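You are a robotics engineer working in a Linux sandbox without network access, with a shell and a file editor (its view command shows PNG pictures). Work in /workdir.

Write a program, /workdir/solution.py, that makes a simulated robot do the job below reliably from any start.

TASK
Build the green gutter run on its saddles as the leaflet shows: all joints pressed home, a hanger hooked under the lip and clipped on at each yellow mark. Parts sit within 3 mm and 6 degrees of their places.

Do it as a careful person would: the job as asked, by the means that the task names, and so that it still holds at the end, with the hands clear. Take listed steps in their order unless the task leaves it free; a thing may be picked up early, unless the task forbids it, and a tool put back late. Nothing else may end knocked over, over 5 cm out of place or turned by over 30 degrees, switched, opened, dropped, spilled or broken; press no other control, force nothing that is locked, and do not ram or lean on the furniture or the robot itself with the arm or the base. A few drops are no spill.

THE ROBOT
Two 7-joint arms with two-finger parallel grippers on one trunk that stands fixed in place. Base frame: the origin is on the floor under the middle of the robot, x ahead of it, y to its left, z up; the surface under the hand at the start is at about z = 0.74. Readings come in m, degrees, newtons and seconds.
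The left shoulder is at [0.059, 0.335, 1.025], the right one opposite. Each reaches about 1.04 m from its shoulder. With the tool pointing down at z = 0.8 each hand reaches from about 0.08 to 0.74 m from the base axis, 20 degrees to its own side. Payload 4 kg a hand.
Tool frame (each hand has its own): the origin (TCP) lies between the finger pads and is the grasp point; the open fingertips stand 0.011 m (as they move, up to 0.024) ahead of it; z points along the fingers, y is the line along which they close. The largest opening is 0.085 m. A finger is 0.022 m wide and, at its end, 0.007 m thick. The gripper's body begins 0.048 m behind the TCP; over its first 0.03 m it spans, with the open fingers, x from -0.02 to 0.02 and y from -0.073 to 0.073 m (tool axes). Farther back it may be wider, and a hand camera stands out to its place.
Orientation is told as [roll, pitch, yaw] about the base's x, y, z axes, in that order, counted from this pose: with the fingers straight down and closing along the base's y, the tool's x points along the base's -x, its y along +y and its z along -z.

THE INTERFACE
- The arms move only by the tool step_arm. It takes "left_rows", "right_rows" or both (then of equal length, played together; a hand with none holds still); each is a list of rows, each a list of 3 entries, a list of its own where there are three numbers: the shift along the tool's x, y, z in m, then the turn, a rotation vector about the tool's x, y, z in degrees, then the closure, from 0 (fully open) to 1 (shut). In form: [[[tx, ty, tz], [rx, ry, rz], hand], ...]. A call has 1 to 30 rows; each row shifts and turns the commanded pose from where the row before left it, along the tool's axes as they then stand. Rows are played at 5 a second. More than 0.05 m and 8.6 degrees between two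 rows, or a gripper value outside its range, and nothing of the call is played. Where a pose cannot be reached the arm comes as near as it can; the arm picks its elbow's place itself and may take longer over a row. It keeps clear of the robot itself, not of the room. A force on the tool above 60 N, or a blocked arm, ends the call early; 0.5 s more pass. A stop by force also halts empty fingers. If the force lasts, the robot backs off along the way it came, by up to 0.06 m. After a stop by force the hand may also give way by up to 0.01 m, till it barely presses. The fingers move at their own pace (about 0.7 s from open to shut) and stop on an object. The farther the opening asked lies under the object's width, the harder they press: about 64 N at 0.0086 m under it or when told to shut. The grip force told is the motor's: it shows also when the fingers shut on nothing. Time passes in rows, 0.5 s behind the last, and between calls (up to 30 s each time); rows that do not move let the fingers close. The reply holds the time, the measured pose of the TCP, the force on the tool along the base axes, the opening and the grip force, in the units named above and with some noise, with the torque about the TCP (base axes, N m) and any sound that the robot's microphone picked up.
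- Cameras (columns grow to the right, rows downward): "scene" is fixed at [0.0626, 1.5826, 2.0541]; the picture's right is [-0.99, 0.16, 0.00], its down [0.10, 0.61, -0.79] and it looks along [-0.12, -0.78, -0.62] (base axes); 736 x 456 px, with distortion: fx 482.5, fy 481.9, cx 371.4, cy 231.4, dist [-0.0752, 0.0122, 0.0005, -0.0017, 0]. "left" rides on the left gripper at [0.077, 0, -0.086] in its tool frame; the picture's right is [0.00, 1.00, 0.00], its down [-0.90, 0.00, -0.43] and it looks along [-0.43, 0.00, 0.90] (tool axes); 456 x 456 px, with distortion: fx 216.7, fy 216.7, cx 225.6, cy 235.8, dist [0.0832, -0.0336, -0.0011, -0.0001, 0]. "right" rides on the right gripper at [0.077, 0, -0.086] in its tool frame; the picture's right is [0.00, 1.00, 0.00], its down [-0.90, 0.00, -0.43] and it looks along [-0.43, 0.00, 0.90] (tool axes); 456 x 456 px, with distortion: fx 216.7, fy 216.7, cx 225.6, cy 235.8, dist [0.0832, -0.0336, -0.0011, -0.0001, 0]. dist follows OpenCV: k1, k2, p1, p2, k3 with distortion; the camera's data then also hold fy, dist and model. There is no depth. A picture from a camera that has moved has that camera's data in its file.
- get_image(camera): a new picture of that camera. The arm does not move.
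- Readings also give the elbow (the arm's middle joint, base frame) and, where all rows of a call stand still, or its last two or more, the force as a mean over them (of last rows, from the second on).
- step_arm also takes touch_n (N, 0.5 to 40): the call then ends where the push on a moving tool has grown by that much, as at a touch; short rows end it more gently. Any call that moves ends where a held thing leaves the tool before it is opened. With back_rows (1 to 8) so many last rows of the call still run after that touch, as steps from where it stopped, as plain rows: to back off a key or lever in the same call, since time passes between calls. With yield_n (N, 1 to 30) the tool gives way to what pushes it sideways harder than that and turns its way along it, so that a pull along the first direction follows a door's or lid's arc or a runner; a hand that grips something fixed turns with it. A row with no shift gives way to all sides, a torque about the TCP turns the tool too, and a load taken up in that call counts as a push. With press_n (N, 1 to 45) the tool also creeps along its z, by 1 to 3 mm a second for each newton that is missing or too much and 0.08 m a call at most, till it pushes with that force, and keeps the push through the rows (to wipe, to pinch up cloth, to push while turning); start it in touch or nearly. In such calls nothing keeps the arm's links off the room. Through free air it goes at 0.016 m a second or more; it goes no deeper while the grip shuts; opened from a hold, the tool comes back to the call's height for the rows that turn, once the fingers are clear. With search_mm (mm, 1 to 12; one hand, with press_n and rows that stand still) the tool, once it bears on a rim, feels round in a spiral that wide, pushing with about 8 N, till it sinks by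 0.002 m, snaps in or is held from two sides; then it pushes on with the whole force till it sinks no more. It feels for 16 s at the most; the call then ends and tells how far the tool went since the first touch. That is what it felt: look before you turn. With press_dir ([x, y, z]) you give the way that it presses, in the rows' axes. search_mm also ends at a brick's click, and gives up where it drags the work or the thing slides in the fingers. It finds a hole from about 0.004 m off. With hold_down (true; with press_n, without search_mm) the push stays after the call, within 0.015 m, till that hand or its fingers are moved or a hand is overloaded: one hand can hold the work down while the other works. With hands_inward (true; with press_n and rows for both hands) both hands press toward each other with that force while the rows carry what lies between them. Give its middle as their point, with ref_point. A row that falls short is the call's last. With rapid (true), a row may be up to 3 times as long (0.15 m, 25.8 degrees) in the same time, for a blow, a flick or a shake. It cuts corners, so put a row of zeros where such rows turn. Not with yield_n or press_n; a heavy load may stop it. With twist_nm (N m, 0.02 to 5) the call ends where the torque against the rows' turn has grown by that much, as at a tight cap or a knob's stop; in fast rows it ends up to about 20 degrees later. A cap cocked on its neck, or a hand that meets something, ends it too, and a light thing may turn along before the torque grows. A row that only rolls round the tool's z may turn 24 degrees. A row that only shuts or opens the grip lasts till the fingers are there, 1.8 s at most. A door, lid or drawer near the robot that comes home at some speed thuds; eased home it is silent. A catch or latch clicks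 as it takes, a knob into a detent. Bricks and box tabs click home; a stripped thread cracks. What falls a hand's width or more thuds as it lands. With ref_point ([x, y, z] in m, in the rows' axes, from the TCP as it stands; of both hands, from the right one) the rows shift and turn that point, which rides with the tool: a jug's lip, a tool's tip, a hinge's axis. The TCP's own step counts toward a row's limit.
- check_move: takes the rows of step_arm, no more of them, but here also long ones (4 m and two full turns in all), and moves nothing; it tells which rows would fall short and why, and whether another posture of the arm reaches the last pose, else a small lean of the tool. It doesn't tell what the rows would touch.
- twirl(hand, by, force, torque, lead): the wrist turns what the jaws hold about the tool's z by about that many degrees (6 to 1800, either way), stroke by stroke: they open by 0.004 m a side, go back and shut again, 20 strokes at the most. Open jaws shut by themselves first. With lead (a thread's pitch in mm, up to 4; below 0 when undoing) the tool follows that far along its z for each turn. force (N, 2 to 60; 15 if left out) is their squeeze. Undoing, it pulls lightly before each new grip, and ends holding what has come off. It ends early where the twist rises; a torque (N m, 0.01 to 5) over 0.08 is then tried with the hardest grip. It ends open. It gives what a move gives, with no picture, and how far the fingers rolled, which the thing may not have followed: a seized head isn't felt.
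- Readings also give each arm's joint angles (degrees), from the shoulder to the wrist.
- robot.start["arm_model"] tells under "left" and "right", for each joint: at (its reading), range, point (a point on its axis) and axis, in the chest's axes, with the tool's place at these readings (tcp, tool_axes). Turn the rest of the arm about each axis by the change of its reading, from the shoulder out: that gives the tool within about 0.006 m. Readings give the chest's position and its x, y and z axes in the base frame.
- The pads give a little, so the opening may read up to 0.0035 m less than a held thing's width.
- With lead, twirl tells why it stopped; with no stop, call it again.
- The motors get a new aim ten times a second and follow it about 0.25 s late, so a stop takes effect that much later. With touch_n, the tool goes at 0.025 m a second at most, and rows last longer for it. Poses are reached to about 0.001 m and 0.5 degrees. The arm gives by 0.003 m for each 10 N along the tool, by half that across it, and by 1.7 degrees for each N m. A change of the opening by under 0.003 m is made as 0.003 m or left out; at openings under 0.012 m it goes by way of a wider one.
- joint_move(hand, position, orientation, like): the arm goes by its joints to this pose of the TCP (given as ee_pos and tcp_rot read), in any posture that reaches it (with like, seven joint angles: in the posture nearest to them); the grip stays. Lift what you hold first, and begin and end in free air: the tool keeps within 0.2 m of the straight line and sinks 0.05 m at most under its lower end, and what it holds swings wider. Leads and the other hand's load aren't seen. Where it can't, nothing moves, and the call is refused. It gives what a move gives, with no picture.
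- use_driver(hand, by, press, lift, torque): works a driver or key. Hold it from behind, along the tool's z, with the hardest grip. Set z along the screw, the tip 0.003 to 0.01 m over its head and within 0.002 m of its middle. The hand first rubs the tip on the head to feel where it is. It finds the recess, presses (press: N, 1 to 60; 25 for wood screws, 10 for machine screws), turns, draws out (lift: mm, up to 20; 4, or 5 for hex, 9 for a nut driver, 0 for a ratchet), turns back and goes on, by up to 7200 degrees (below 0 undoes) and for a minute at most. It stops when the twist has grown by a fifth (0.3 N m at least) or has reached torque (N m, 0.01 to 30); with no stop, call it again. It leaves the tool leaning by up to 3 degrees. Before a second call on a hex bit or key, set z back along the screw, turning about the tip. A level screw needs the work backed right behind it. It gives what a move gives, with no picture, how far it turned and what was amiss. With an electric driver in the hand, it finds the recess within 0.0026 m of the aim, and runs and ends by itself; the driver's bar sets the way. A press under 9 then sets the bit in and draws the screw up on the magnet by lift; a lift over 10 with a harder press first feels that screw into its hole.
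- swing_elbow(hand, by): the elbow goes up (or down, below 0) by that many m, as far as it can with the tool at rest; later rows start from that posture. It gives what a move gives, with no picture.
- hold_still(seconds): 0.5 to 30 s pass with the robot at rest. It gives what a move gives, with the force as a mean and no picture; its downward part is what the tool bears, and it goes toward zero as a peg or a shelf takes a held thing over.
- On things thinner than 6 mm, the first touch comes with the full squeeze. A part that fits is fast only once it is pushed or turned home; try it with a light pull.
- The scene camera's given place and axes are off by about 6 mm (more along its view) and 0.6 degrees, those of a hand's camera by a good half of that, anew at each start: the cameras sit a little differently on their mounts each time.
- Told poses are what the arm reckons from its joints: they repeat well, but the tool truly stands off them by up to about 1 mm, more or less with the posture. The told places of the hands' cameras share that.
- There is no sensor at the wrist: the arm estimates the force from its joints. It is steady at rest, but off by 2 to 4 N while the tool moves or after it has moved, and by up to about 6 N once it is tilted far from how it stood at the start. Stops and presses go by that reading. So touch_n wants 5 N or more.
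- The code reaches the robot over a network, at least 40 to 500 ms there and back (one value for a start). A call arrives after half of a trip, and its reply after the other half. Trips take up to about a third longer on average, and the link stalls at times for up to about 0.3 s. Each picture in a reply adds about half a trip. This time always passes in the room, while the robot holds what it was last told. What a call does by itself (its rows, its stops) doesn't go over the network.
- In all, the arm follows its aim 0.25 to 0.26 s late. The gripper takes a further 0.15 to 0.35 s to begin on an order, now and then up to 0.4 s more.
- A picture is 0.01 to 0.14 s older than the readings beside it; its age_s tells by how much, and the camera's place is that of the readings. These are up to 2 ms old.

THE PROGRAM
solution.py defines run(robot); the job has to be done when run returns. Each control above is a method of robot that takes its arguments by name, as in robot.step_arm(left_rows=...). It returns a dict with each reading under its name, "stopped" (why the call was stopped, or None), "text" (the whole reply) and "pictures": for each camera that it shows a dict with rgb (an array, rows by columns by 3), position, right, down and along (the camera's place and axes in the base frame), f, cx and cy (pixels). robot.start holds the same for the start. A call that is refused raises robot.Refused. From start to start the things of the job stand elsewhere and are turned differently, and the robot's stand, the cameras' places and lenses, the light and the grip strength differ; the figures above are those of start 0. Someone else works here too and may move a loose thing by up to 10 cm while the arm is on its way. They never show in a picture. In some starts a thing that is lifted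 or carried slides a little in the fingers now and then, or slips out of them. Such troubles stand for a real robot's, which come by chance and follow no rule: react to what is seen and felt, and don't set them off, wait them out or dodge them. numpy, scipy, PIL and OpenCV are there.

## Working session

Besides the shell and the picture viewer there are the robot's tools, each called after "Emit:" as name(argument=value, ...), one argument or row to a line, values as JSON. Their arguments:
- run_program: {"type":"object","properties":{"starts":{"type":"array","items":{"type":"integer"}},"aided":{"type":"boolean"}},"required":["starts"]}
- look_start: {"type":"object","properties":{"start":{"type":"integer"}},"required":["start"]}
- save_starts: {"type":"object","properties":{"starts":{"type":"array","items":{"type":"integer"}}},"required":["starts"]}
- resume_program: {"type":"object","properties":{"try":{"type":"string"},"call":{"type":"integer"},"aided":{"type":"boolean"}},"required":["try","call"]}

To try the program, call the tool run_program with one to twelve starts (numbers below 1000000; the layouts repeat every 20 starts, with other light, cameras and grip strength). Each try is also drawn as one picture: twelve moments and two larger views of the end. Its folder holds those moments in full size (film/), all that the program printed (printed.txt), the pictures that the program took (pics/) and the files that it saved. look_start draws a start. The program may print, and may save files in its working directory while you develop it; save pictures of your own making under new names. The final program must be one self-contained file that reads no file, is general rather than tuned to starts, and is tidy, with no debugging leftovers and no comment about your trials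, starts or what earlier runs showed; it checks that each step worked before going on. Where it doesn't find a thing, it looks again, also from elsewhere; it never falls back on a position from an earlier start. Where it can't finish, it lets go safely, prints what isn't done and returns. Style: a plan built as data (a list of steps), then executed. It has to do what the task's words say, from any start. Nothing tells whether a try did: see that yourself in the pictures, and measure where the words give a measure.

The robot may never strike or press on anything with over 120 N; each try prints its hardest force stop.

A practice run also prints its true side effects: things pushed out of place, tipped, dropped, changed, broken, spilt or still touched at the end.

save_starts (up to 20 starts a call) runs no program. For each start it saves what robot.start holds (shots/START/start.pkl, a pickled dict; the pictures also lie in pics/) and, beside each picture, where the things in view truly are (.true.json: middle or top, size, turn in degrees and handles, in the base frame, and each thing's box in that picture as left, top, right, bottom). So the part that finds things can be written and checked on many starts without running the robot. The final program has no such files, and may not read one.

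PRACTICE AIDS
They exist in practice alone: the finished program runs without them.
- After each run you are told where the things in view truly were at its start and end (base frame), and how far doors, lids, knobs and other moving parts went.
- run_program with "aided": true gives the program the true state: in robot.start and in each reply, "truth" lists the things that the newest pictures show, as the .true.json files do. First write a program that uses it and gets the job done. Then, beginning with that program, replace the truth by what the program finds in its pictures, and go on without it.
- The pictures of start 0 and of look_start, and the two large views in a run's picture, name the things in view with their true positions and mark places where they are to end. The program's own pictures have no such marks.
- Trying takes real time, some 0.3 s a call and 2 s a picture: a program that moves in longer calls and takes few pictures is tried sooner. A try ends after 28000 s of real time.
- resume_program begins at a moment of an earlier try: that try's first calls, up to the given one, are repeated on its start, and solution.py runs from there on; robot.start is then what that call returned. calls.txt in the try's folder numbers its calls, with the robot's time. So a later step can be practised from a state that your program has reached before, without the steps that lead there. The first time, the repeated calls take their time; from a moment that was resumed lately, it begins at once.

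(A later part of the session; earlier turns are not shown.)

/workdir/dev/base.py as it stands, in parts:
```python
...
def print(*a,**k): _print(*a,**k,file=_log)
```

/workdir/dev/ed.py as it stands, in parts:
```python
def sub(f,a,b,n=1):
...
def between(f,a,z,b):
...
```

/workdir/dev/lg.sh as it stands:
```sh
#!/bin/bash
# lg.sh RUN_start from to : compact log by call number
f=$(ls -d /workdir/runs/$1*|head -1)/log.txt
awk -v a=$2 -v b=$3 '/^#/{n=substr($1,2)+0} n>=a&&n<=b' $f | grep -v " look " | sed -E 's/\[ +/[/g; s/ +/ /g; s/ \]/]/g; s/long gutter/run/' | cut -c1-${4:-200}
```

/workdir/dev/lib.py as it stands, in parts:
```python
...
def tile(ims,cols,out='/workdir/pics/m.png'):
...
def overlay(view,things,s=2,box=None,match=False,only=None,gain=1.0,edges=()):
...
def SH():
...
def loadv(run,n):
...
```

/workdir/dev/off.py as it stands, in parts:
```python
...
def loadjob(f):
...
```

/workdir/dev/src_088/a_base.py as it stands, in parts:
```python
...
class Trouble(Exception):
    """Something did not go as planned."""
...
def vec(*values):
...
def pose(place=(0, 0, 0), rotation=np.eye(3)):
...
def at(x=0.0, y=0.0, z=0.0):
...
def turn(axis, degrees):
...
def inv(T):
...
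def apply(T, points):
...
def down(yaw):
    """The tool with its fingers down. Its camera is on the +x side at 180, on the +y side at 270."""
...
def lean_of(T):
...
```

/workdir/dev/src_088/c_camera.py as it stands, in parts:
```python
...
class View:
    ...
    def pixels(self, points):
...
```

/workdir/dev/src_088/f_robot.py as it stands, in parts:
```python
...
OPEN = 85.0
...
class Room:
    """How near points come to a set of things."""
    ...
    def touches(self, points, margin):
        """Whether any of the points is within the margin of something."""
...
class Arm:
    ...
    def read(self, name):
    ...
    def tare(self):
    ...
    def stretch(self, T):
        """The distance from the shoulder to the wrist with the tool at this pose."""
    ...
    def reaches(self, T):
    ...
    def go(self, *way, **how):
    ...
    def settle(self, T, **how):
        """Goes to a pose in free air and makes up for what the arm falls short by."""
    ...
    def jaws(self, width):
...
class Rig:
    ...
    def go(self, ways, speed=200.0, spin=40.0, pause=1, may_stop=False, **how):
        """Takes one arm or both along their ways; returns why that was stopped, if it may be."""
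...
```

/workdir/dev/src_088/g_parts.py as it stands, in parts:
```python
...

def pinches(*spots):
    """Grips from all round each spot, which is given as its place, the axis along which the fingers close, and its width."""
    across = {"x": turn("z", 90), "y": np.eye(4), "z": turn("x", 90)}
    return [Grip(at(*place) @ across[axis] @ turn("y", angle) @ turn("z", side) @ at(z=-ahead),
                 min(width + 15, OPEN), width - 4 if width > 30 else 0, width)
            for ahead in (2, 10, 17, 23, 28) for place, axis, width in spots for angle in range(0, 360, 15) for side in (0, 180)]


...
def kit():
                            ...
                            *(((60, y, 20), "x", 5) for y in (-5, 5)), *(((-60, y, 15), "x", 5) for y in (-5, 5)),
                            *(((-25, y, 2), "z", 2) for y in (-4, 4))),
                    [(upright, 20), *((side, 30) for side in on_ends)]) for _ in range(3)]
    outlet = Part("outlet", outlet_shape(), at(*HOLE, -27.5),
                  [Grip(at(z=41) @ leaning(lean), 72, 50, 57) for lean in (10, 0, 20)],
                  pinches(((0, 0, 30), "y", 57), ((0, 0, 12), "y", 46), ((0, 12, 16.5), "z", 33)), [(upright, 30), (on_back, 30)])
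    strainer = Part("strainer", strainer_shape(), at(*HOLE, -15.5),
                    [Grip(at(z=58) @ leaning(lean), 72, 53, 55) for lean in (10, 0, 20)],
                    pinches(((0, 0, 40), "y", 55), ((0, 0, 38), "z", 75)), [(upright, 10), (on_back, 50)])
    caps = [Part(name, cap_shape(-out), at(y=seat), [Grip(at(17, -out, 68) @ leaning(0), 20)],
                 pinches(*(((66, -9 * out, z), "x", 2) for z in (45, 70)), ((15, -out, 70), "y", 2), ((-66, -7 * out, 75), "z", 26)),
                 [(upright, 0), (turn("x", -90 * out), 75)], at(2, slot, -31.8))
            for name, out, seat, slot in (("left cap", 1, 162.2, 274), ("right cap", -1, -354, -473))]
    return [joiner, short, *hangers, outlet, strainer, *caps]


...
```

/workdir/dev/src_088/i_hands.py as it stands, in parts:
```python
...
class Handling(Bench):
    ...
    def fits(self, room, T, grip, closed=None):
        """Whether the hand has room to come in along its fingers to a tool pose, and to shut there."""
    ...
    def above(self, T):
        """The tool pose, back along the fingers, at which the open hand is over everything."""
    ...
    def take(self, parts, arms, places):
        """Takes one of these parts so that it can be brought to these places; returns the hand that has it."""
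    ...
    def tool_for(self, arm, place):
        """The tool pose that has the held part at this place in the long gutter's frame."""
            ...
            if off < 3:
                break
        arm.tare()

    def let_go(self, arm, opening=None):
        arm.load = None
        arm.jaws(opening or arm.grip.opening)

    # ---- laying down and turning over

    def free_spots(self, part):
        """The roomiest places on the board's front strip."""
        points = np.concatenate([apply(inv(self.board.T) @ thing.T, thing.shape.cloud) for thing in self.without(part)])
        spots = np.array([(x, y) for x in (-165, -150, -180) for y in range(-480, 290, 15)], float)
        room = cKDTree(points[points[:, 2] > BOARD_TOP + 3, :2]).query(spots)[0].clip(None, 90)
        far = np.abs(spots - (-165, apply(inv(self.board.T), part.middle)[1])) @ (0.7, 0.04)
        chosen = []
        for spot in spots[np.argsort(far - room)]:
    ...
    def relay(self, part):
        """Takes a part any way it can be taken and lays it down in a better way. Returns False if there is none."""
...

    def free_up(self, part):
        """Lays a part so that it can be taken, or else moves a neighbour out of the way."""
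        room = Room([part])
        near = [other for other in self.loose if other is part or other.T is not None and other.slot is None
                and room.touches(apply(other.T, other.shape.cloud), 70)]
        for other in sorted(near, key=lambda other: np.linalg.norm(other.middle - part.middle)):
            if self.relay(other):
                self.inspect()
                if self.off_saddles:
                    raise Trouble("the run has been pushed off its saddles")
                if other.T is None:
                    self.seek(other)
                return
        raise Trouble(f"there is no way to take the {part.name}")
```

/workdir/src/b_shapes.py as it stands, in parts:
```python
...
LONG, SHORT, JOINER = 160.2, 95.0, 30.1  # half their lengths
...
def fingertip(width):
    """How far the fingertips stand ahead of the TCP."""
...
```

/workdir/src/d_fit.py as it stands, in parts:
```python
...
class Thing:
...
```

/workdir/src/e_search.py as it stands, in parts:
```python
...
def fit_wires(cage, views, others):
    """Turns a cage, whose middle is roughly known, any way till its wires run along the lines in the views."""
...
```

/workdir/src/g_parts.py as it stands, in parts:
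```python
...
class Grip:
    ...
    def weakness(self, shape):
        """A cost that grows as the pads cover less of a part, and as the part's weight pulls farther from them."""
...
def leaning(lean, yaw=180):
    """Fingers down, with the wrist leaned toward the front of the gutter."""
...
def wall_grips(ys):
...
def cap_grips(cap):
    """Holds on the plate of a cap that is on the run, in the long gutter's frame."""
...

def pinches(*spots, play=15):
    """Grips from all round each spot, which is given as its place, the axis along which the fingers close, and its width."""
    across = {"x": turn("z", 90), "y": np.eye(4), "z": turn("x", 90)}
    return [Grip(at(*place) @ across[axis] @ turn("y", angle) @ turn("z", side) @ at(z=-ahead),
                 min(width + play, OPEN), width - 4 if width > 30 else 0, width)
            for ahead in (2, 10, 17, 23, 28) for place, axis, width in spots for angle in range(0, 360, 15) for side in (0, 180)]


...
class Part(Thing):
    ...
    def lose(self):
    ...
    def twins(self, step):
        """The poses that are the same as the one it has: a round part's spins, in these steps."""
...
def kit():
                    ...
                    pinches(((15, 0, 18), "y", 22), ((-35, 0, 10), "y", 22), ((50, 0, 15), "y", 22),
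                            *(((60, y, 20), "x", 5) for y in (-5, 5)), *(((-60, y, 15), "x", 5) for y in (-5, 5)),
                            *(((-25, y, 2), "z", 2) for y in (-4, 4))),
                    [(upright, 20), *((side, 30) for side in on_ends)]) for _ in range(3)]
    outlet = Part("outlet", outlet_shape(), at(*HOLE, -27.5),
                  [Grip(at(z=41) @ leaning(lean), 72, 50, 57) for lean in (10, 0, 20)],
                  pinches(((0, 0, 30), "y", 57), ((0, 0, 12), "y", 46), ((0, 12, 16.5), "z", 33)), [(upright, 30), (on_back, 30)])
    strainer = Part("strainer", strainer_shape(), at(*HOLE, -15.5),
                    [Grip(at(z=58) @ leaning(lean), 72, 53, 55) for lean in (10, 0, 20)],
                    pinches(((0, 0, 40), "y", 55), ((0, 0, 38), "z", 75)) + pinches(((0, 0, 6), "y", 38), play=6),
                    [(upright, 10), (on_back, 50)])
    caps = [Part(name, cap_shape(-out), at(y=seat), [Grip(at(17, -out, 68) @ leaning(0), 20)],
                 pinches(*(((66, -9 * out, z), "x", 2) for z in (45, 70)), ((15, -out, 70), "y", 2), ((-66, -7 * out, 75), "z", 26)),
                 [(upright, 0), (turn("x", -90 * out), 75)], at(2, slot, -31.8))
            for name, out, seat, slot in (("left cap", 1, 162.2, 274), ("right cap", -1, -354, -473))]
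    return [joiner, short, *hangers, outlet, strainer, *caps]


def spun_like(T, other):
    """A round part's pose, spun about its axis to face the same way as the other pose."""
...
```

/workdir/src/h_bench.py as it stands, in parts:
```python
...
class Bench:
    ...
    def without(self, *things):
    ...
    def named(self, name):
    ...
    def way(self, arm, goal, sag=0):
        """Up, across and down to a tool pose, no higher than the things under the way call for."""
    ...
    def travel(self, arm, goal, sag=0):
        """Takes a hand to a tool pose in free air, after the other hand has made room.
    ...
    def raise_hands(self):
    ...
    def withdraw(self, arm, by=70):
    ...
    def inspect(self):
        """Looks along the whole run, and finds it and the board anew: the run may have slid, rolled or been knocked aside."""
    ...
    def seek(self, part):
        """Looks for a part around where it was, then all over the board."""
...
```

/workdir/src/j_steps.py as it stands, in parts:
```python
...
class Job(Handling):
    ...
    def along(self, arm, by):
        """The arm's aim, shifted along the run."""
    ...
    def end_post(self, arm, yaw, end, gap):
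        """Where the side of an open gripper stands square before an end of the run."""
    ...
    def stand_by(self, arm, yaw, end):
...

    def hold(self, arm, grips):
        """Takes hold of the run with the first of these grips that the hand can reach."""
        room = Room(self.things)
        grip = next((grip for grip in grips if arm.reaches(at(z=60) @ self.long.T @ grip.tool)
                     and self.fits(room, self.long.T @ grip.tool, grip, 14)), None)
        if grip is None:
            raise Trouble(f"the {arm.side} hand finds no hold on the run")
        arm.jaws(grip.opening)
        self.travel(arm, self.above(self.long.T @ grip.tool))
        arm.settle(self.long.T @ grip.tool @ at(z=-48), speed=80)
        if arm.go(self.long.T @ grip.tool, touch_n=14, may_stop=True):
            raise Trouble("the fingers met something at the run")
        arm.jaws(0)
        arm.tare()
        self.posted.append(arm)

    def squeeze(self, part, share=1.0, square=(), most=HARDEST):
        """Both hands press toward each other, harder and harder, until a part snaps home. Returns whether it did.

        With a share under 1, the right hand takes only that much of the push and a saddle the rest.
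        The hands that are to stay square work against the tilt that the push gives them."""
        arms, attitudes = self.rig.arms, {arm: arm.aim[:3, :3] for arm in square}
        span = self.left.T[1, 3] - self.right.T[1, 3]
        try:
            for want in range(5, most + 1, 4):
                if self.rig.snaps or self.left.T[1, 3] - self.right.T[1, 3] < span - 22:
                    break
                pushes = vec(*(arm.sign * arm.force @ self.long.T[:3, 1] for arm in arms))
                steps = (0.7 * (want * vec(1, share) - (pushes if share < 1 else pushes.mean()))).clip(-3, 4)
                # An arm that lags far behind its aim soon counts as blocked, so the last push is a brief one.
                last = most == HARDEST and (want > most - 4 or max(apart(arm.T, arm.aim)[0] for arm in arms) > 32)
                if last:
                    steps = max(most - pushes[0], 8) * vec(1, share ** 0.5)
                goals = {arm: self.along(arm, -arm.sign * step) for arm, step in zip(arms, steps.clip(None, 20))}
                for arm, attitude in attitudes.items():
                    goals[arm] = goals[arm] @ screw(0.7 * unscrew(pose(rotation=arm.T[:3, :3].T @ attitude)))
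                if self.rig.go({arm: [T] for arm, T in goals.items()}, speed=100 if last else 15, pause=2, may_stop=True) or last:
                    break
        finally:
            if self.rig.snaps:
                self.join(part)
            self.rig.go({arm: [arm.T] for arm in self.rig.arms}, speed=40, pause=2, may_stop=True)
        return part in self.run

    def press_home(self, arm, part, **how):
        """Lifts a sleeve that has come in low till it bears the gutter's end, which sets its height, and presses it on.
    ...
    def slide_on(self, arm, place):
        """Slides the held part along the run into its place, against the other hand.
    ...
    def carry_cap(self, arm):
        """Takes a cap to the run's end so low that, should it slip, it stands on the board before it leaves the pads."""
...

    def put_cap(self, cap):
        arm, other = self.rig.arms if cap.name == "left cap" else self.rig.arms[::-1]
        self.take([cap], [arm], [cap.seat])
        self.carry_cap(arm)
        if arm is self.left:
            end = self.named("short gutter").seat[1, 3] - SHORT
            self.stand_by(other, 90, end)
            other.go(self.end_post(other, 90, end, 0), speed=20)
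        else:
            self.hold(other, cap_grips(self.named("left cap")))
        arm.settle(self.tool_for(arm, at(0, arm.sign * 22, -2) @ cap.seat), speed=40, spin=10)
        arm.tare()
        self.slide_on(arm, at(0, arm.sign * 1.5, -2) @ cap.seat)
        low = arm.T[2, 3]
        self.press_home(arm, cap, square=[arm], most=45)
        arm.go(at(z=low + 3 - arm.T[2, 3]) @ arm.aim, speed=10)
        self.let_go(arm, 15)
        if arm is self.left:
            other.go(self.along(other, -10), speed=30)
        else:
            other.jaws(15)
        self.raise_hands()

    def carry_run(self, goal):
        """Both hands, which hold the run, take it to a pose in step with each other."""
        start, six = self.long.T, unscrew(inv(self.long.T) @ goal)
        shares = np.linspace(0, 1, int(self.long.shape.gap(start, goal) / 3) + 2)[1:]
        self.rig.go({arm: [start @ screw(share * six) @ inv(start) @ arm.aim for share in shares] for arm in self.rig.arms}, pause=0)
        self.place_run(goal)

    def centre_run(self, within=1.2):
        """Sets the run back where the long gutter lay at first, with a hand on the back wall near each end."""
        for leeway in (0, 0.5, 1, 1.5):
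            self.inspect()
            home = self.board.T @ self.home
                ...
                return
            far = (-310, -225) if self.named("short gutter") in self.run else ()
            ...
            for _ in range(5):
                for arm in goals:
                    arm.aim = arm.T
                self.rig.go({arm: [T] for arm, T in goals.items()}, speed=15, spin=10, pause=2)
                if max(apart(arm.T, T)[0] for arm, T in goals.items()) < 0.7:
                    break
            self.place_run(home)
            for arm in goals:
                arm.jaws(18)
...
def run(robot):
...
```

```bash
cd /workdir && python3 - <<'E'
exec(open('dev/ed.py').read())
between('src/j_steps.py','    def put_cap(self, cap):','    def carry_run(','''    def press_cap(self, arm):
        """Presses a held cap on, while the other hand backs the run. If it does not snap, it is drawn back."""
        cap, other = arm.load, arm.other
        if arm is self.left:
            end = self.named("short gutter").seat[1, 3] - SHORT
            self.stand_by(other, 90, end)
            other.go(self.end_post(other, 90, end, 0), speed=20)
        else:
            self.hold(other, cap_grips(self.named("left cap")))
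        arm.settle(self.tool_for(arm, at(0, arm.sign * 22, -2) @ cap.seat), speed=40, spin=10)
        arm.tare()
        self.slide_on(arm, at(0, arm.sign * 1.5, -2) @ cap.seat)
        low = arm.T[2, 3]
        snapped = self.press_home(arm, cap, square=[arm], most=45)
        arm.go(at(z=low + 3 - arm.T[2, 3]) @ arm.aim, speed=10)
        if snapped:
            self.let_go(arm, 15)
        else:
            arm.go(self.tool_for(arm, at(0, arm.sign * 45, 1) @ cap.seat), speed=30)
        if arm is self.left:
            other.go(self.along(other, -10), speed=30)
        else:
            other.jaws(15)
        return snapped

    def put_cap(self, cap):
        arm = self.take([cap], [self.left if cap.name == "left cap" else self.right], [cap.seat])
        for _ in range(3):  # it may slide in the fingers after it has been looked at
            self.carry_cap(arm)
            if self.press_cap(arm):
                return self.raise_hands()
            self.posted = []
            self.withdraw(arm.other)
        raise Trouble(f"the {cap.name} does not snap")

''')
E
cat build.sh; ls runs/088_start333/s*.pkl runs/088_start324/s*.pkl
cat > /tmp/t7.py <<'E'
exec(open('/workdir/dev/off.py').read())
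job=loadjob('/workdir/runs/088_start333/s269.pkl')
vs=[loadv('088_start333',n) for n in (271,273,275,277)]; views=[v for v,_ in vs]
s=job.named('strainer'); s.T=pose(vec(525,160,818)-s.shape.middle); fit_wires(s,views,job.without(s)); s.T=spun_like(s.T,turn('y',-90))
print(inv(job.long.T)@s.T)
room=Room(job.without(s)); whole=Room(job.things)
import collections
ok=collections.Counter()
for dy in (0,-20,-40,-60,-80):
  for dx in (-4,0,6,12,20):
    T0=at(dx,dy,0)@s.T; keep=s.T; s.T=T0; whole=Room(job.things); res=[]
    for twin in s.twins(45):
        for g in s.pinches:
            T=twin@g.tool
            if lean_of(T)<=60 and g.weakness(s.shape)<90 and job.fits(room,T,g) and job.fits(whole,T,g,g.width+8): res.append((g.width,round(lean_of(T)),round(g.weakness(s.shape))))
    s.T=keep; print(dx,dy,sorted(set(res)))
E
time python3 /tmp/t7.py
```

```text
#!/bin/bash
cd /workdir
if [ "$1" = final ]; then cat src/[a-y]_*.py | grep -v "# DEV" > solution.py
else (cat src/[a-y]_*.py; echo "STEPS_LOGGED='survey find_board read_marks centre_run take seek squeeze press_down relay recover put_down free_up hold inspect set_down'.split()"; cat dev/hooks.py; [ -n "$1" ] && cat $1) > solution.py; fi
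python3 -m py_compile solution.py
runs/088_start324/s029.pkl
runs/088_start324/s059.pkl
runs/088_start324/s098.pkl
runs/088_start324/s100.pkl
runs/088_start324/s142.pkl
runs/088_start324/s183.pkl
runs/088_start324/s221.pkl
runs/088_start324/s254.pkl
runs/088_start324/s278.pkl
runs/088_start324/s310.pkl
runs/088_start324/s422.pkl
runs/088_start324/s493.pkl
runs/088_start333/s029.pkl
runs/088_start333/s063.pkl
runs/088_start333/s106.pkl
runs/088_start333/s108.pkl
runs/088_start333/s143.pkl
runs/088_start333/s180.pkl
runs/088_start333/s217.pkl
runs/088_start333/s251.pkl
runs/088_start333/s269.pkl
runs/088_start333/s284.pkl
runs/088_start333/s291.pkl
runs/088_start333/s298.pkl
[[ 0.01  0.99  0.12 -0.5 ]
 [ 0.07 -0.12  0.99 20.18]
 [ 1.   -0.   -0.07 33.01]
 [ 0.    0.    0.    1.  ]]
-4 0 []
0 0 []
6 0 [(38, 11, 32)]
12 0 []
20 0 []
-4 -20 []
0 -20 []
6 -20 [(38, 11, 32)]
12 -20 []
20 -20 []
-4 -40 [(75, 4, 3), (75, 4, 6), (75, 4, 10), (75, 4, 17), (75, 4, 18), (75, 4, 32), (75, 4, 34), (75, 16, 3), (75, 16, 6), (75, 16, 9), (75, 16, 10), (75, 16, 17), (75, 16, 34)]
0 -40 [(75, 4, 3), (75, 4, 6), (75, 4, 10), (75, 4, 17), (75, 4, 18), (75, 4, 32), (75, 4, 34), (75, 16, 3), (75, 16, 6), (75, 16, 9), (75, 16, 10), (75, 16, 17), (75, 16, 34)]
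6 -40 [(38, 11, 32), (75, 4, 3), (75, 4, 6), (75, 4, 10), (75, 4, 17), (75, 4, 18), (75, 4, 32), (75, 4, 34), (75, 16, 3), (75, 16, 6), (75, 16, 9), (75, 16, 10), (75, 16, 17), (75, 16, 34), (75, 30, 9), (75, 30, 10), (75, 30, 17), (75, 30, 34)]
12 -40 [(75, 4, 3), (75, 4, 6), (75, 4, 10), (75, 4, 17), (75, 4, 18), (75, 4, 32), (75, 4, 34), (75, 16, 3), (75, 16, 6), (75, 16, 9), (75, 16, 10), (75, 16, 17), (75, 16, 34), (75, 30, 6), (75, 30, 9), (75, 30, 10), (75, 30, 17), (75, 30, 34)]
20 -40 [(75, 4, 3), (75, 4, 6), (75, 4, 10), (75, 4, 17), (75, 4, 18), (75, 4, 32), (75, 4, 34), (75, 16, 3), (75, 16, 6), (75, 16, 9), (75, 16, 10), (75, 16, 17), (75, 16, 34), (75, 30, 3), (75, 30, 6), (75, 30, 9), (75, 30, 10), (75, 30, 17), (75, 30, 34)]
-4 -60 [(75, 4, 32), (75, 4, 34), (75, 16, 6), (75, 16, 17), (75, 16, 34)]
0 -60 [(75, 4, 17), (75, 4, 18), (75, 4, 32), (75, 4, 34), (75, 16, 9), (75, 16, 10), (75, 16, 17), (75, 16, 34)]
6 -60 [(75, 4, 32), (75, 4, 34), (75, 16, 17), (75, 16, 34), (75, 30, 9), (75, 30, 10), (75, 30, 17), (75, 30, 34)]
12 -60 [(75, 4, 32), (75, 4, 34), (75, 16, 9), (75, 16, 10), (75, 16, 17), (75, 16, 34), (75, 30, 9), (75, 30, 10), (75, 30, 17), (75, 30, 34)]
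20 -60 [(75, 4, 32), (75, 4, 34), (75, 16, 34), (75, 30, 9), (75, 30, 10), (75, 30, 17), (75, 30, 34)]
-4 -80 []
0 -80 []
6 -80 []
12 -80 []
20 -80 []
real	2m9.288s
user	2m8.873s
sys	0m1.382s
```

```bash
cd /workdir && python3 - <<'E'
exec(open('dev/ed.py').read())
sub('src/g_parts.py','def pinches(*spots, play=15):','def pinches(*spots):')
sub('src/g_parts.py','min(width + play, OPEN)','min(width + 15, OPEN)')
sub('src/g_parts.py','''pinches(((0, 0, 40), "y", 55), ((0, 0, 38), "z", 75)) + pinches(((0, 0, 6), "y", 38), play=6),
                    [(upright, 10), (on_back, 50)])''','''pinches(((0, 0, 40), "y", 55), ((0, 0, 38), "z", 75)), [(upright, 10), (on_back, 50)])''')
between('src/i_hands.py','    def free_up(self, part):',None,'''    def drag(self, part):
        """Draws a part along the gutter's floor, under the fingertips, to where no hanger is near. Returns False if it can't."""
        x, y, z = apply(inv(self.long.T), part.middle)
        if len(self.marks) < 2 or abs(x) > 60 or z < 0:
            return False
        goal = min(np.convolve(self.marks, (0.5, 0.5), "valid"), key=lambda middle: abs(middle - y))
        start, top = np.clip(y, goal - 55, goal + 55), apply(inv(self.long.T) @ part.T, part.shape.cloud)[:, 2].max()
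        T = self.long.T @ at(np.clip(x, -10, 26), start, top + fingertip(26)) @ down(270)
        arm = min(self.rig.arms, key=lambda arm: arm.stretch(T))
        arm.jaws(26)
        self.travel(arm, self.above(T))
        arm.settle(at(z=12) @ T, speed=80)
        arm.go(at(z=-12) @ T, touch_n=6, may_stop=True)
        arm.go(at(*self.long.T[:3, :3] @ (10 - np.clip(x, -10, 26), goal - y, 0)) @ arm.aim, speed=20, press_n=8, may_stop=True)
        self.withdraw(arm)
        part.lose()
        return True

    def free_up(self, part):
        """Lays a part so that it can be taken, or else moves a neighbour out of the way."""
        room = Room([part])
        near = [other for other in self.loose if other is part or other.T is not None and other.slot is None
                and room.touches(apply(other.T, other.shape.cloud), 70)]
        for other in sorted(near, key=lambda other: np.linalg.norm(other.middle - part.middle)):
            if self.relay(other) or self.drag(other):
                self.inspect()
                if self.off_saddles:
                    raise Trouble("the run has been pushed off its saddles")
                if other.T is None:
                    self.seek(other)
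                return
        raise Trouble(f"there is no way to take the {part.name}")
''')
sub('build.sh','relay recover','relay drag recover')
E
sed -i "s/print(f\"{step.what}: {trouble}\")/print(f\"{step.what}: {trouble}\")/" src/j_steps.py
cat > /tmp/x.py <<'E'
def prepare(job,todo):
    s=job.named('strainer')
    if s.T is None: s.last_seen=job.long.T@at(z=115)@s.seat
E
dev/mkres.sh 088_start333 269 1 /tmp/x.py
```

```text
(no output)
```

Emit:
resume_program(
  try="088_start333",
  call=269,
  aided=true,
)

```text
start 333: the program ran to its end; ended at 3077 s after 888 calls; force stops 0; side effects: none; picture: runs/090_start333/film.png
truly, at the start (base frame, m): long green gutter middle [0.521, 0.1, 0.833], turned -90.0 degrees; hidden hanger middle [0.357, 0.09, 0.773], turned -90.0 degrees; hidden hanger middle [0.365, 0.031, 0.773], turned -104.0 degrees; hidden hanger middle [0.357, -0.06, 0.773], turned -90.0 degrees; wire leaf strainer middle [0.52, 0.439, 0.789], turned 147.0 degrees; green slip joiner middle [0.357, -0.156, 0.799], turned 0.0 degrees; short green gutter middle [0.357, -0.33, 0.797], turned 0.0 degrees; green left-hand end cap middle [0.522, 0.367, 0.8], turned -180.0 degrees; green right-hand end cap middle [0.522, -0.365, 0.8], turned 0.0 degrees; drop outlet middle [0.393, 0.153, 0.768], turned -84.0 degrees; gutter kit board middle [0.45, 0.0, 0.768], turned -90.0 degrees; clip middle [0.42, 0.09, 0.774], turned to -6.0 degrees (shut -6.0, open 25.0)
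truly, at the end (base frame, m): long green gutter middle [0.52, 0.099, 0.833], turned -90.0 degrees; hidden hanger middle [0.523, 0.214, 0.871], turned -90.0 degrees; hidden hanger middle [0.523, 0.023, 0.871], turned -90.0 degrees; hidden hanger middle [0.523, -0.165, 0.87], turned -90.0 degrees; wire leaf strainer middle [0.539, 0.13, 0.818], turned -158.0 degrees; green slip joiner middle [0.52, -0.062, 0.831], turned 0.0 degrees; short green gutter middle [0.52, -0.158, 0.833], turned 0.0 degrees; green left-hand end cap middle [0.522, 0.367, 0.8], turned 180.0 degrees; green right-hand end cap middle [0.522, -0.366, 0.8], turned 0.0 degrees; drop outlet middle [0.542, 0.119, 0.777], turned -90.0 degrees; clip middle [0.587, 0.213, 0.872], turned to -3.9 degrees (shut -6.0, open 25.0); clip middle [0.587, -0.165, 0.871], turned to -1.7 degrees (shut -6.0, open 25.0); clip middle [0.587, 0.023, 0.872], turned to -3.9 degrees (shut -6.0, open 25.0); gutter kit board middle [0.45, 0.0, 0.768], turned -90.0 degrees; orange crew t-shirt middle [0.783, -0.303, 0.784], its own corners (two of the hem, then the upper outer ends) [[0.877, -0.295, 0.743], [0.773, -0.322, 0.742], [0.864, -0.174, 0.752], [0.852, -0.362, 0.741]], the middle of its top edge [0.673, -0.271, 0.744], 12% lying open; gutter leaflet middle [0.849, 0.138, 0.873], turned -105.0 degrees
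truly, parts that move: clip turns from -6 (shut) to 25 (open) degrees: -6 at the start, -6 to -1.4 on the way, -1.7 at the end; clip turns from -6 (shut) to 25 (open) degrees: -3.6 at the start, -3.6 to -3.6 on the way, -3.6 at the end; clip turns from -6 (shut) to 25 (open) degrees: -3.9 at the start, -3.9 to -3.9 on the way, -3.9 at the end; clip turns from -6 (shut) to 25 (open) degrees: -1.4 at the start, -1.5 to -1.4 on the way, -1.5 at the end; clip turns from -6 (shut) to 25 (open) degrees: -3.9 at the start, -3.9 to -3.9 on the way, -3.9 at the end; clip turns from -6 (shut) to 25 (open) degrees: -3.8 at the start, -3.9 to -3.8 on the way, -3.9 at the end; clip turns from -6 (shut) to 25 (open) degrees: -1.5 at the start, -1.5 to -1.5 on the way, -1.5 at the end; clip turns from -6 (shut) to 25 (open) degrees: -3.9 at the start, -3.9 to -3.9 on the way, -3.9 at the end
set the strainer into the outlet: the strainer cannot be taken
set the strainer into the outlet: the strainer cannot be taken
set the strainer into the outlet: the strainer cannot be taken
set the strainer into the outlet: there is no way to take the strainer
set the strainer into the outlet: there is no way to take the strainer
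not done: set the strainer into the outlet
```

```bash
cd /workdir && dev/lg.sh 090_start333 269 345 170 | grep -v "fit .* run\|board"
```

```text
#270 [488] L[23.9 25.8 176.1][-9.8 0.1 270.1] F[-3 0 0] w85.3 d1.1 
#272 [493] L[-93.2 21.5 141.1][0. -25. 180.] F[-3 1 1] w85.3 d0.4 
#274 [496] L[29.5 21.5 176.7][-0.4 10.1 179.9] F[-2 1 0] w85.3 d0.2 
#276 [500] L[24.3 17. 176.8][10.3 -0.3 90.] F[-2 0 0] w85.3 d0.8 
 best 0.36 n268 [0.36, 0.16] strainer [1.1 51.6 1.] [0. 0. -128.] err[-3.9 -8.4 -29.] y175.0 t94
 best 0.54 n384 [0.02, 0.44, 0.39, 0.54, 0.52, 0.51, 0.54, 0.51, 0.52, 0.53, 0.46] strainer [4.6 62.5 33.2] [169. -1.2 121.1] moved[3.6 10.9 32.2] err[-0.4 2.5 3.2] y175.
--- take [] real 582
--- free_up ['strainer'] real 582
--- relay ['strainer'] real 582
--- drag ['strainer'] real 585
#278 [524] L[24.3 16.9 176.8][10.3 -0.3 90.] F[-2 0 0] w25.7 d0.1 
#279 [531] L[6.8 58.5 127.][0. 0.4 269.8] F[-3 0 1] w25.7 d0.7 
#280 [532] L[6.2 58.7 94.1][-0.1 -0.1 269.8] F[-2 0 0] w25.7 d0.7 
#281 [534] L[7.5 59.7 94.3][-0.1 -0.1 269.8] F[-1 0 0] w25.7 d1.0 
#282 [535] L[7.4 59.9 76.6][-0.1 -0.1 269.8] F[-1 0 1] w26.0 d6.5 stopped in row 2 (left hand): the force on the tool changed by as much as was asked; the c 
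#283 [538] L[13.8 21.4 80.6][-0.1 -0.1 269.9] F[-3 0 5] w26.0 d4.0 
#284 [540] L[13.4 21.8 147.5][-0.1 -0.1 269.8] F[-2 0 0] w25.7 d3.1 
--- inspect [] real 615
#285 [545] L[-115.2 149.8 163.4][0.1 -25.2 180.] F[-3 0 0] w25.7 d4.0 R[-115.2 -200.4 167.][-0.2 -25. 180.1] F[0 -1 2] w84.9 d0.8 
#288 [548] L[-34. 60.3 196.8][0. -0.2 180.1] F[-2 0 0] w25.7 d3.9 R[-33. -340.7 200.][-0.1 -0.1 180.3] F[-1 -1 -1] w84.9 d0.5 
--- seek ['strainer'] real 624
#291 [552] L[-33.9 60. 196.9][0. -0.2 180.1] F[-2 0 0] w85.3 d3.7 
#292 [556] L[6. 64.8 173.4][-10. -0.1 270.1] F[-3 0 1] w85.3 d3.3 
#294 [560] L[-110.9 59.4 140.9][-0.2 -24.9 180.] F[-3 1 1] w85.3 d0.6 
#296 [563] L[11.6 59.1 176.9][-0. 10. 180.1] F[-2 1 0] w85.3 d0.4 
#298 [568] L[6.4 54.1 176.4][10.2 -0.1 89.9] F[-1 0 0] w85.3 d0.6 
 best 0.48 n276 [0.48, 0.2] strainer [14.1 43.7 1.] [0. 0. 19.2] err[4.1 -12.3 -30.] y-176.0 t99
 best 0.56 n384 [0.47, 0.43, 0.41, 0.51, 0.52, 0.54, 0.56, 0.5, 0.47, 0.5, 0.51] strainer [9.5 57.9 32.2] [176.3 2.2 123.8] moved[-4.6 14.1 31.2] err[-0.5 1.9 1.2] y-176.
--- free_up ['strainer'] real 657
--- relay ['strainer'] real 657
--- drag ['strainer'] real 660
#300 [592] L[6.5 54.1 176.4][10.2 -0.1 90.] F[-2 0 0] w25.7 d0.1 
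#301 [598] L[8.6 55.6 128.1][0.1 -0. 269.9] F[-2 0 1] w25.7 d0.5 
#302 [600] L[8.6 54.2 95.1][0.1 -0.1 269.9] F[-3 0 0] w26.0 d1.0 
#303 [601] L[8.7 55.6 95.1][0.1 -0.1 269.9] F[-3 0 0] w25.7 d0.5 
#304 [603] L[9.8 54.5 77.7][-0.1 -0.3 269.9] F[-2 1 1] w26.0 d6.9 stopped in row 2 (left hand): the force on the tool changed by as much as was asked; the c 
#305 [606] L[14.7 19. 79.][-0.1 -0.4 269.9] F[-4 0 7] w26.0 d1.9 
#306 [608] L[13.2 20.6 145.1][-0.1 -0.4 269.9] F[-2 0 -1] w26.0 d4.3 
--- inspect [] real 687
#307 [612] L[-115.7 151.1 164.][0. -25.2 179.8] F[-3 1 0] w25.7 d3.9 R[-116.3 -200.6 166.4][-0. -25.5 180.2] F[-1 -1 0] w84.9 d1.9 
#310 [616] L[-33.9 61.1 196.2][0.1 0.2 179.9] F[-3 1 0] w25.7 d4.6 R[-33.3 -340.9 199.7][-0.1 -0.3 180.3] F[0 0 -1] w84.9 d0.9 
--- seek ['strainer'] real 695
#313 [619] L[-33.8 61. 196.2][0.1 0.2 180.] F[-3 1 0] w84.9 d4.5 
#314 [623] L[8.1 61.8 172.7][-9.9 -0.1 270.1] F[-2 0 0] w84.9 d4.3 
#316 [628] L[-109.1 54.8 140.8][-0.2 -24.7 180.] F[-4 1 0] w84.9 d0.6 
#318 [631] L[13.3 55.3 177.][0.1 9.8 179.7] F[-2 0 0] w84.9 d0.6 
#320 [635] L[9.1 50.9 177.5][10.1 0.1 90.1] F[-2 0 1] w84.9 d1.1 
 best 0.40 n253 [0.4, 0.4] strainer [24.2 25.3 1.] [-0. 0. -81.7] err[-0.8 -9.7 -30.] y-151.0 t50
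 best 0.50 n356 [0.36, 0.41, 0.36, 0.49, 0.5, 0.49, 0.47, 0.48, 0.47, 0.46, 0.48] strainer [29.1 24.6 5.2] [-154.8 -14.3 178.4] moved[5. -0.7 4.1] err[4.1 -10.4 -25.8] y-
--- free_up ['strainer'] real 728
--- relay ['strainer'] real 728
--- drag ['strainer'] real 732
#322 [659] L[9.1 50.6 177.4][10.1 0.1 90.2] F[-2 1 0] w25.7 d0.3 
#323 [666] L[22.3 24.8 126.7][-0.2 0.1 270.] F[0 0 1] w25.7 d0.3 
#324 [667] L[22.2 24.9 94.][0.3 0. 270.] F[-2 1 0] w25.7 d0.4 
#325 [669] L[23.2 24.4 82.9][0.3 -0.4 270.1] F[-2 1 1] w25.7 d13.1 stopped in row 1 (left hand): the force on the tool changed by as much as was asked; the c 
#326 [670] L[16.6 21.5 83.3][0.2 -0.8 269.8] F[2 4 8] w26.0 d3.6 
#327 [672] L[12.7 20.4 148.2][0.3 -0.4 269.8] F[-2 0 0] w25.7 d5.9 
--- inspect [] real 758
#328 [677] L[-117.6 147.8 163.5][0.1 -24.3 180.] F[-3 1 1] w25.7 d5.1 R[-116.4 -201.4 166.4][-0. -25.4 180.4] F[0 -1 0] w84.9 d2.0 
#331 [680] L[-35.5 57.7 195.8][-0. 0.6 180.] F[-2 2 0] w25.7 d5.5 R[-34. -341.4 199.6][-0.1 -0.4 180.4] F[0 -1 1] w84.9 d1.4 
--- seek ['strainer'] real 767
#334 [684] L[-35.3 57.9 195.4][-0. 0.6 180.1] F[-2 2 0] w85.3 d5.7 
#335 [688] L[20.2 28.6 170.6][-10. 0.5 270.] F[-2 0 0] w85.3 d6.6 
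#337 [693] L[-96.3 24.5 142.][0. -24.8 180.1] F[-3 2 0] w85.3 d1.2 
#339 [696] L[27.7 24.9 176.9][-0.1 10.1 180.1] F[-2 1 0] w85.3 d0.3 
#341 [700] L[23.2 20. 176.6][9.8 0. 89.7] F[-1 0 0] w85.3 d0.8 
 best 0.44 n264 [0.44] strainer [19.2 24.6 1.] [0. -0. -0.4] err[-1.8 -8.4 -30.] y-149.0 t49
 best 0.57 n369 [0.5, 0.37, 0.38, 0.52, 0.51, 0.47, 0.57, 0.49, 0.49, 0.48, 0.47] strainer [19.8 26.8 8.5] [165.6 16.9 29.2] moved[0.6 2.2 7.4] err[-1.2 -6.2 -22.5] y-149
--- free_up ['strainer'] real 802
--- relay ['strainer'] real 802
--- drag ['strainer'] real 807
#343 [726] L[23.2 19.9 176.5][9.8 0.1 89.8] F[-1 0 0] w26.0 d0.1 
#344 [733] L[18.1 31.8 129.9][0.2 -0.3 270.3] F[-2 1 0] w26.0 d0.4 
#345 [734] L[17.2 31.9 96.2][-0.2 0.3 270.3] F[-2 0 0] w26.0 d0.8 
```

```bash
cd /workdir && dev/lg.sh 088_start333 251 269 150 | cut -c1-150; dev/lg.sh 078_start302 262 286 150 | grep -B6 -A1 "left the tool\|!!!" | head -30; grep -n "best.*strainer" runs/090_start333/log.txt | awk '{print $NF, $(NF-1)}' | uniq | tr '\n' ';'
```

```text
#251 [453] L[24.2 21.3 127.4][-0. -0.1 179.7] F[0 1 0] w45.3 d0.2 
=== set the strainer into the outlet (state 251)
--- put_strainer ['strainer'] real 746
--- take [] real 746
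#252 [454] L[24.2 21.3 127.1][0. 0. 179.7] F[0 0 0] w85.3 d0.5 
#253 [458] L[-6.4 342.8 65.4][-5.9 -7.8 143.4] F[0 0 0] w85.3 d0.2 
 fit 0.73 n96 strainer [0.1 338.3 1.] [0. -0. -36.4] moved[0.2 0.1 -0.] err[0.1 -0.7 0.] y147.0 t0
#255 [460] L[-6.2 342.9 65.7][-5.9 -7.8 143.4] F[0 0 0] w72.5 d0.4 
#256 [461] L[-5.6 342.7 62.6][-6.1 -8.3 143.4] F[0 0 0] w72.5 d0.2 
#257 [463] L[-0.2 338.4 20.8][-6. -8.4 143.8] F[0 1 0] w72.5 d0.6 
#258 [465] L[0. 338.3 21.7][-5.8 -8.1 143.9] F[0 0 1] w55.5 d0.4 
#260 [471] L[25.4 21. 157.6][-0. -9.8 179.8] F[0 1 0] w52.7 d1.5 stopped in row 20 (left hand): the held thing left the tool; the commanded pose is no
!!! put_strainer Trouble the strainer has slipped out of the hand
--- recover [] real 768
#261 [472] L[25.5 21.1 157.6][-0.1 -9.8 179.8] F[1 1 0] w53.3 d0.1 R[-90.2 -550. 246.8][-0.1 -0.1 180.] F[0 -1 0] w0.0 d0.8 
#262 [474] L[25.5 21.1 157.6][-0.1 -9.8 179.8] F[0 1 0] w85.3 d0.0 
#263 [475] R[-90.3 -550. 246.9][-0.1 -0.1 180.] F[0 -1 0] w84.9 d0.1 
--- centre_run [6] real 773
--- inspect [] real 773
#264 [479] L[-115.2 149.4 167.5][0. -25. 180.3] F[-1 1 0] w85.3 d0.5 R[-115.4 -199.2 167.3][-0. -24.8 180.] F[-1 1 1] w84.9 d1.1 
#267 [482] L[-33. 59.6 200.][0.1 0. 180.1] F[0 1 -1] w85.3 d0.5 R[-32.8 -340.4 200.][-0.1 0. 180.] F[0 0 -1] w84.9 d0.5 
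 fit 0.88 n975 board [-69.8 -100.9 -20.2] [0. -0. 0.] moved[0.2 -0.5 -0.] 
 fit 0.91 n912 run [3.6 1.4 44.] [0. -0. -0.1] moved[2.2 -0.2 0.] err[0.6 -0.6 -1.] y-90.0 t0
=== set the strainer into the outlet (state 269)
--- put_strainer ['strainer'] real 782
--- seek ['strainer'] real 782
 fit 0.54 n96 strainer [-188.2 287.9 1.5] [0.1 0. -6.1] moved[0.5 -1.1 -0.] err[-1.2 -0.1 0.5] y-93.0 t0
#269 [457] L[-196.9 289. 64.6][-1. -10.3 174.1] F[-3 0 -2] w72.0 d0.1 
#270 [458] L[-195.5 289.3 62.5][-1. -10.3 174.1] F[-3 0 -1] w72.0 d0.9 
#271 [459] L[-195. 288.4 63.3][-1.1 -9.5 173.6] F[-3 -1 -1] w72.0 d0.5 
#272 [461] L[-188.7 288.1 21.4][-1.2 -9.5 173.6] F[-3 0 -1] w72.0 d0.6 
#273 [462] L[-188.7 288.3 21.7][-1.1 -9.5 173.6] F[-3 -1 -1] w55.6 d0.6 
#275 [465] L[-187.6 287.8 134.7][-0.9 -9.9 173.5] F[-2 0 -1] w50.4 d340.5 stopped in row 5 (left hand): the held thing left the tool; the commanded po
!!! put_strainer Trouble the strainer has slipped out of the hand
--- recover [] real 837
t94 y175.0;t99 y-176.0;t50 y-151.0;t49 y-149.0;t49 y-148.0;t50 y-145.0;t53 y-146.0;t55 y-147.0;t55 y-149.0;t57 y-151.0;t57 y-150.0;t58 y-151.0;t58 y-150.0;t59 y-150.0;t59 y-152.0;t60 y-154.0;t60 y-155.0;t60 y-156.0;t60 y-158.0;t60 y-157.0;t60 y-158.0;t61 y-157.0;t62 y-160.0;t61 y-159.0;t60 y-158.0;t60 y-160.0;t63 y-161.0;t63 y-158.0;t62 y-158.0;t61 y-157.0;t62 y-159.0;
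```

```bash
cd /workdir && cat > /tmp/v.py <<'E'
exec(open('/workdir/dev/lib.py').read())
ims=[]
for ns in ((293,295,297,299),(336,338,340,342)):
    vs=[loadv('090_start333',n) for n in ns]; views=[v for v,_ in vs]
    t=[u for v in views for u in v.truth if 'strainer' in u['name']][0]; c=np.array(t['centre'])*1000; print(t)
    th=Thing('s',SH()['strainer'],pose(c+(0,-6,-22)-SH()['strainer'].middle)); fit_wires(th,views,[x for x in vs[-1][1] if x.name!='strainer']); print(th.middle-c,th.T[:3,2])
    for v in views:
        uv=v.pixels(c).astype(int)
        b=(max(uv[0]-65,0),max(uv[1]-65,0),min(uv[0]+65,456),min(uv[1]+65,456))
        ims.append(overlay(v,[],2,b,gain=1.5))
tile(ims,4)
E
python3 /tmp/v.py
```

```text
{'name': 'wire leaf strainer', 'centre': [0.53, 0.156, 0.819], 'size': [0.056, 0.056, 0.075], 'yaw': -176.0, 'tilt': 99, 'foot_top_z': [0.78, 0.858]}
[-1.77 -0.86 -0.6 ] [-0.08  0.99 -0.15]
{'name': 'wire leaf strainer', 'centre': [0.541, 0.133, 0.819], 'size': [0.056, 0.056, 0.075], 'yaw': -149.0, 'tilt': 49, 'foot_top_z': [0.765, 0.874]}
[-3.38  0.19 -3.19] [0.04 0.73 0.68]
```

View /workdir/pics/m.png

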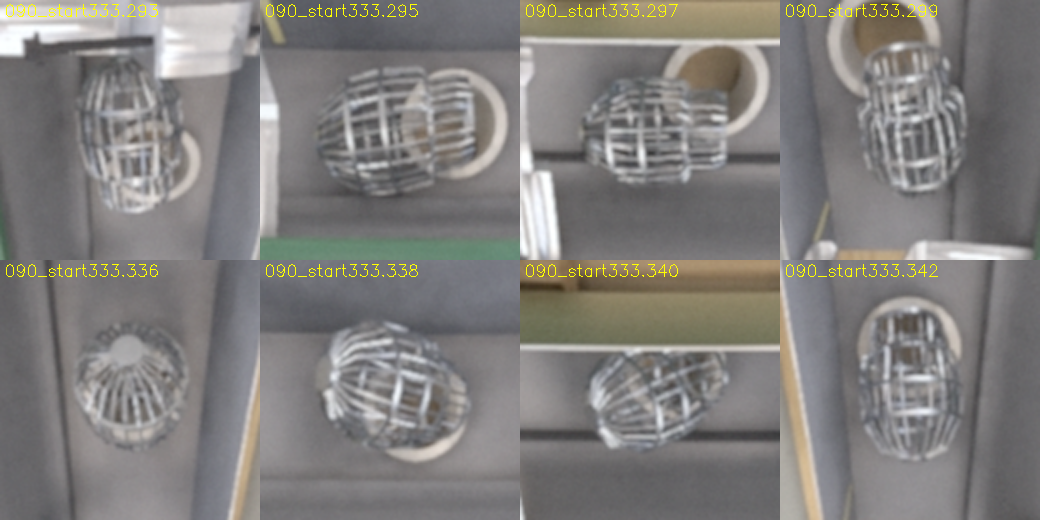

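```bash
cd /workdir && python3 - <<'E'
exec(open('dev/ed.py').read())
s=open('src/j_steps.py').read()
i=s.index('    def hold(self, arm, grips):'); j=s.index('    def squeeze(')
hold=s[i:j]; open('src/j_steps.py','w').write(s[:i]+s[j:])
sub('src/i_hands.py','''    # ---- laying down and turning over
''',hold+'''    def release_run(self):
        for arm in self.posted:
            arm.jaws(18)
        for arm in self.posted:
            self.withdraw(arm)
            arm.jaws(OPEN)
        self.posted = []

    # ---- laying down and turning over
''')
sub('src/j_steps.py','''            for arm in goals:
                arm.jaws(18)
            for arm in goals:
                self.withdraw(arm)
                arm.jaws(OPEN)
            self.posted = []
''','''            self.release_run()
''')
between('src/i_hands.py','    def drag(self, part):','    def free_up(','''    def nudge(self, part):
        """Pushes a part along the gutter's floor to the middle between two hangers. Returns False if there is no room to."""
        x, y, z = apply(inv(self.long.T), part.middle)
        if len(self.marks) < 3 or abs(x) > 60 or z < 0:
            return False
        gap = int(y > self.marks[1])
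        goal, arm = np.mean(self.marks[gap:gap + 2]), self.left if gap else self.right
        side, room, shut = np.sign(y - goal), Room(self.things), Grip(None, 0, width=0)
        for height, behind, lean in ((h, b, lean) for h in range(20, 60, 7) for lean in (0, 15, 30) for b in range(60, 15, -5)):
            tip = self.long.T @ at(np.clip(x, -5, 25), y + side * behind, height)
            T, way = tip @ turn("x", side * lean) @ down(270) @ at(z=-fingertip(0)), abs(y - goal) + behind - 38
            if way > 8 and arm.reaches(T) and self.fits(room, T, shut):
                self.hold(arm.other, wall_grips((-310, -225) if gap else (70, 0)))
                arm.jaws(0)
                self.travel(arm, self.above(T))
                arm.settle(T @ at(z=-45), speed=80)
                arm.go(T, at(*(-side * way * self.long.T[:3, 1])) @ T, touch_n=14, may_stop=True)
                self.withdraw(arm, 90)
                self.release_run()
                part.lose()
                return True
        return False

''')
sub('src/i_hands.py','self.drag(other)','self.nudge(other)')
sub('src/g_parts.py','Grip(at(z=58) @ leaning(lean), 72, 53, 55)','Grip(at(z=48) @ leaning(lean), 72, 53, 55)')
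sub('build.sh','relay drag','relay nudge')
E
cat > /tmp/x.py <<'E'
ATTEMPTS=1
def prepare(job,todo):
    s=job.named('strainer')
    if s.T is None: s.last_seen=job.long.T@at(z=115)@s.seat
E
dev/mkres.sh 088_start333 269 1 /tmp/x.py
```

```text
(no output)
```

Emit:
resume_program(
  try="088_start333",
  call=269,
  aided=true,
)

```text
start 333: the program ran to its end; ended at 522 s after 9 calls; force stops 0; side effects: none; picture: runs/091_start333/film.png
truly, at the start (base frame, m): long green gutter middle [0.521, 0.1, 0.833], turned -90.0 degrees; hidden hanger middle [0.357, 0.09, 0.773], turned -90.0 degrees; hidden hanger middle [0.365, 0.031, 0.773], turned -104.0 degrees; hidden hanger middle [0.357, -0.06, 0.773], turned -90.0 degrees; wire leaf strainer middle [0.52, 0.439, 0.789], turned 147.0 degrees; green slip joiner middle [0.357, -0.156, 0.799], turned 0.0 degrees; short green gutter middle [0.357, -0.33, 0.797], turned 0.0 degrees; green left-hand end cap middle [0.522, 0.367, 0.8], turned -180.0 degrees; green right-hand end cap middle [0.522, -0.365, 0.8], turned 0.0 degrees; drop outlet middle [0.393, 0.153, 0.768], turned -84.0 degrees; gutter kit board middle [0.45, 0.0, 0.768], turned -90.0 degrees; clip middle [0.42, 0.09, 0.774], turned to -6.0 degrees (shut -6.0, open 25.0)
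truly, at the end (base frame, m): long green gutter middle [0.523, 0.102, 0.833], turned -90.0 degrees; hidden hanger middle [0.526, 0.217, 0.87], turned -90.0 degrees; hidden hanger middle [0.525, 0.026, 0.871], turned -90.0 degrees; hidden hanger middle [0.525, -0.162, 0.87], turned -90.0 degrees; wire leaf strainer middle [0.525, 0.16, 0.818], turned 175.0 degrees; green slip joiner middle [0.522, -0.059, 0.831], turned 0.0 degrees; short green gutter middle [0.522, -0.155, 0.833], turned 0.0 degrees; green left-hand end cap middle [0.522, 0.367, 0.8], turned 180.0 degrees; green right-hand end cap middle [0.522, -0.366, 0.8], turned 0.0 degrees; drop outlet middle [0.544, 0.122, 0.777], turned -90.0 degrees; clip middle [0.589, -0.162, 0.87], turned to -1.4 degrees (shut -6.0, open 25.0); gutter kit board middle [0.45, 0.0, 0.768], turned -90.0 degrees; gutter leaflet middle [0.849, 0.138, 0.873], turned -105.0 degrees; orange crew t-shirt middle [0.783, -0.303, 0.784], its own corners (two of the hem, then the upper outer ends) [[0.877, -0.295, 0.743], [0.773, -0.322, 0.742], [0.864, -0.174, 0.752], [0.852, -0.362, 0.741]], the middle of its top edge [0.673, -0.271, 0.744], 12% lying open
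truly, parts that move: clip turns from -6 (shut) to 25 (open) degrees: -6 at the start, -6 to -1.4 on the way, -1.4 at the end; clip turns from -6 (shut) to 25 (open) degrees: -3.6 at the start, -3.6 to -3.6 on the way, -3.6 at the end; clip turns from -6 (shut) to 25 (open) degrees: -1.4 at the start, -1.4 to -1.4 on the way, -1.4 at the end; clip turns from -6 (shut) to 25 (open) degrees: -3.9 at the start, -3.9 to -3.9 on the way, -3.9 at the end
set the strainer into the outlet: there is no way to take the strainer
not done: set the strainer into the outlet
```

```bash
cd /workdir && dev/lg.sh 091_start333 277 400 170 | grep -v "fit .* run\|board" | head -90
```

```text
 best 0.42 n266 [0.42, 0.15] strainer [1.3 51.9 1.] [-0. -0. -124.7] err[-3.7 -8.1 -29.] y175.0 t94
 best 0.55 n384 [0.02, 0.44, 0.41, 0.54, 0.47, 0.5, 0.47, 0.55, 0.53, 0.52, 0.48] strainer [1.2 56. 21.4] [-170.7 15.9 116.9] moved[-0.1 4.1 20.3] err[-3.8 -4. -8.6] y175
--- take [] real 33
--- free_up ['strainer'] real 33
--- relay ['strainer'] real 33
--- nudge ['strainer'] real 36
!!! free_up Trouble there is no way to take the strainer
!!! take Trouble there is no way to take the strainer
!!! put_strainer Trouble there is no way to take the strainer
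#278 [522] L[24.8 16.8 177.2][10. 0.1 90.1] F[-2 0 0] w85.3 d0.1 R[-32.8 -340. 200.2][-0.1 -0. 180.1] F[-1 -1 0] w84.9 d0.3 
```

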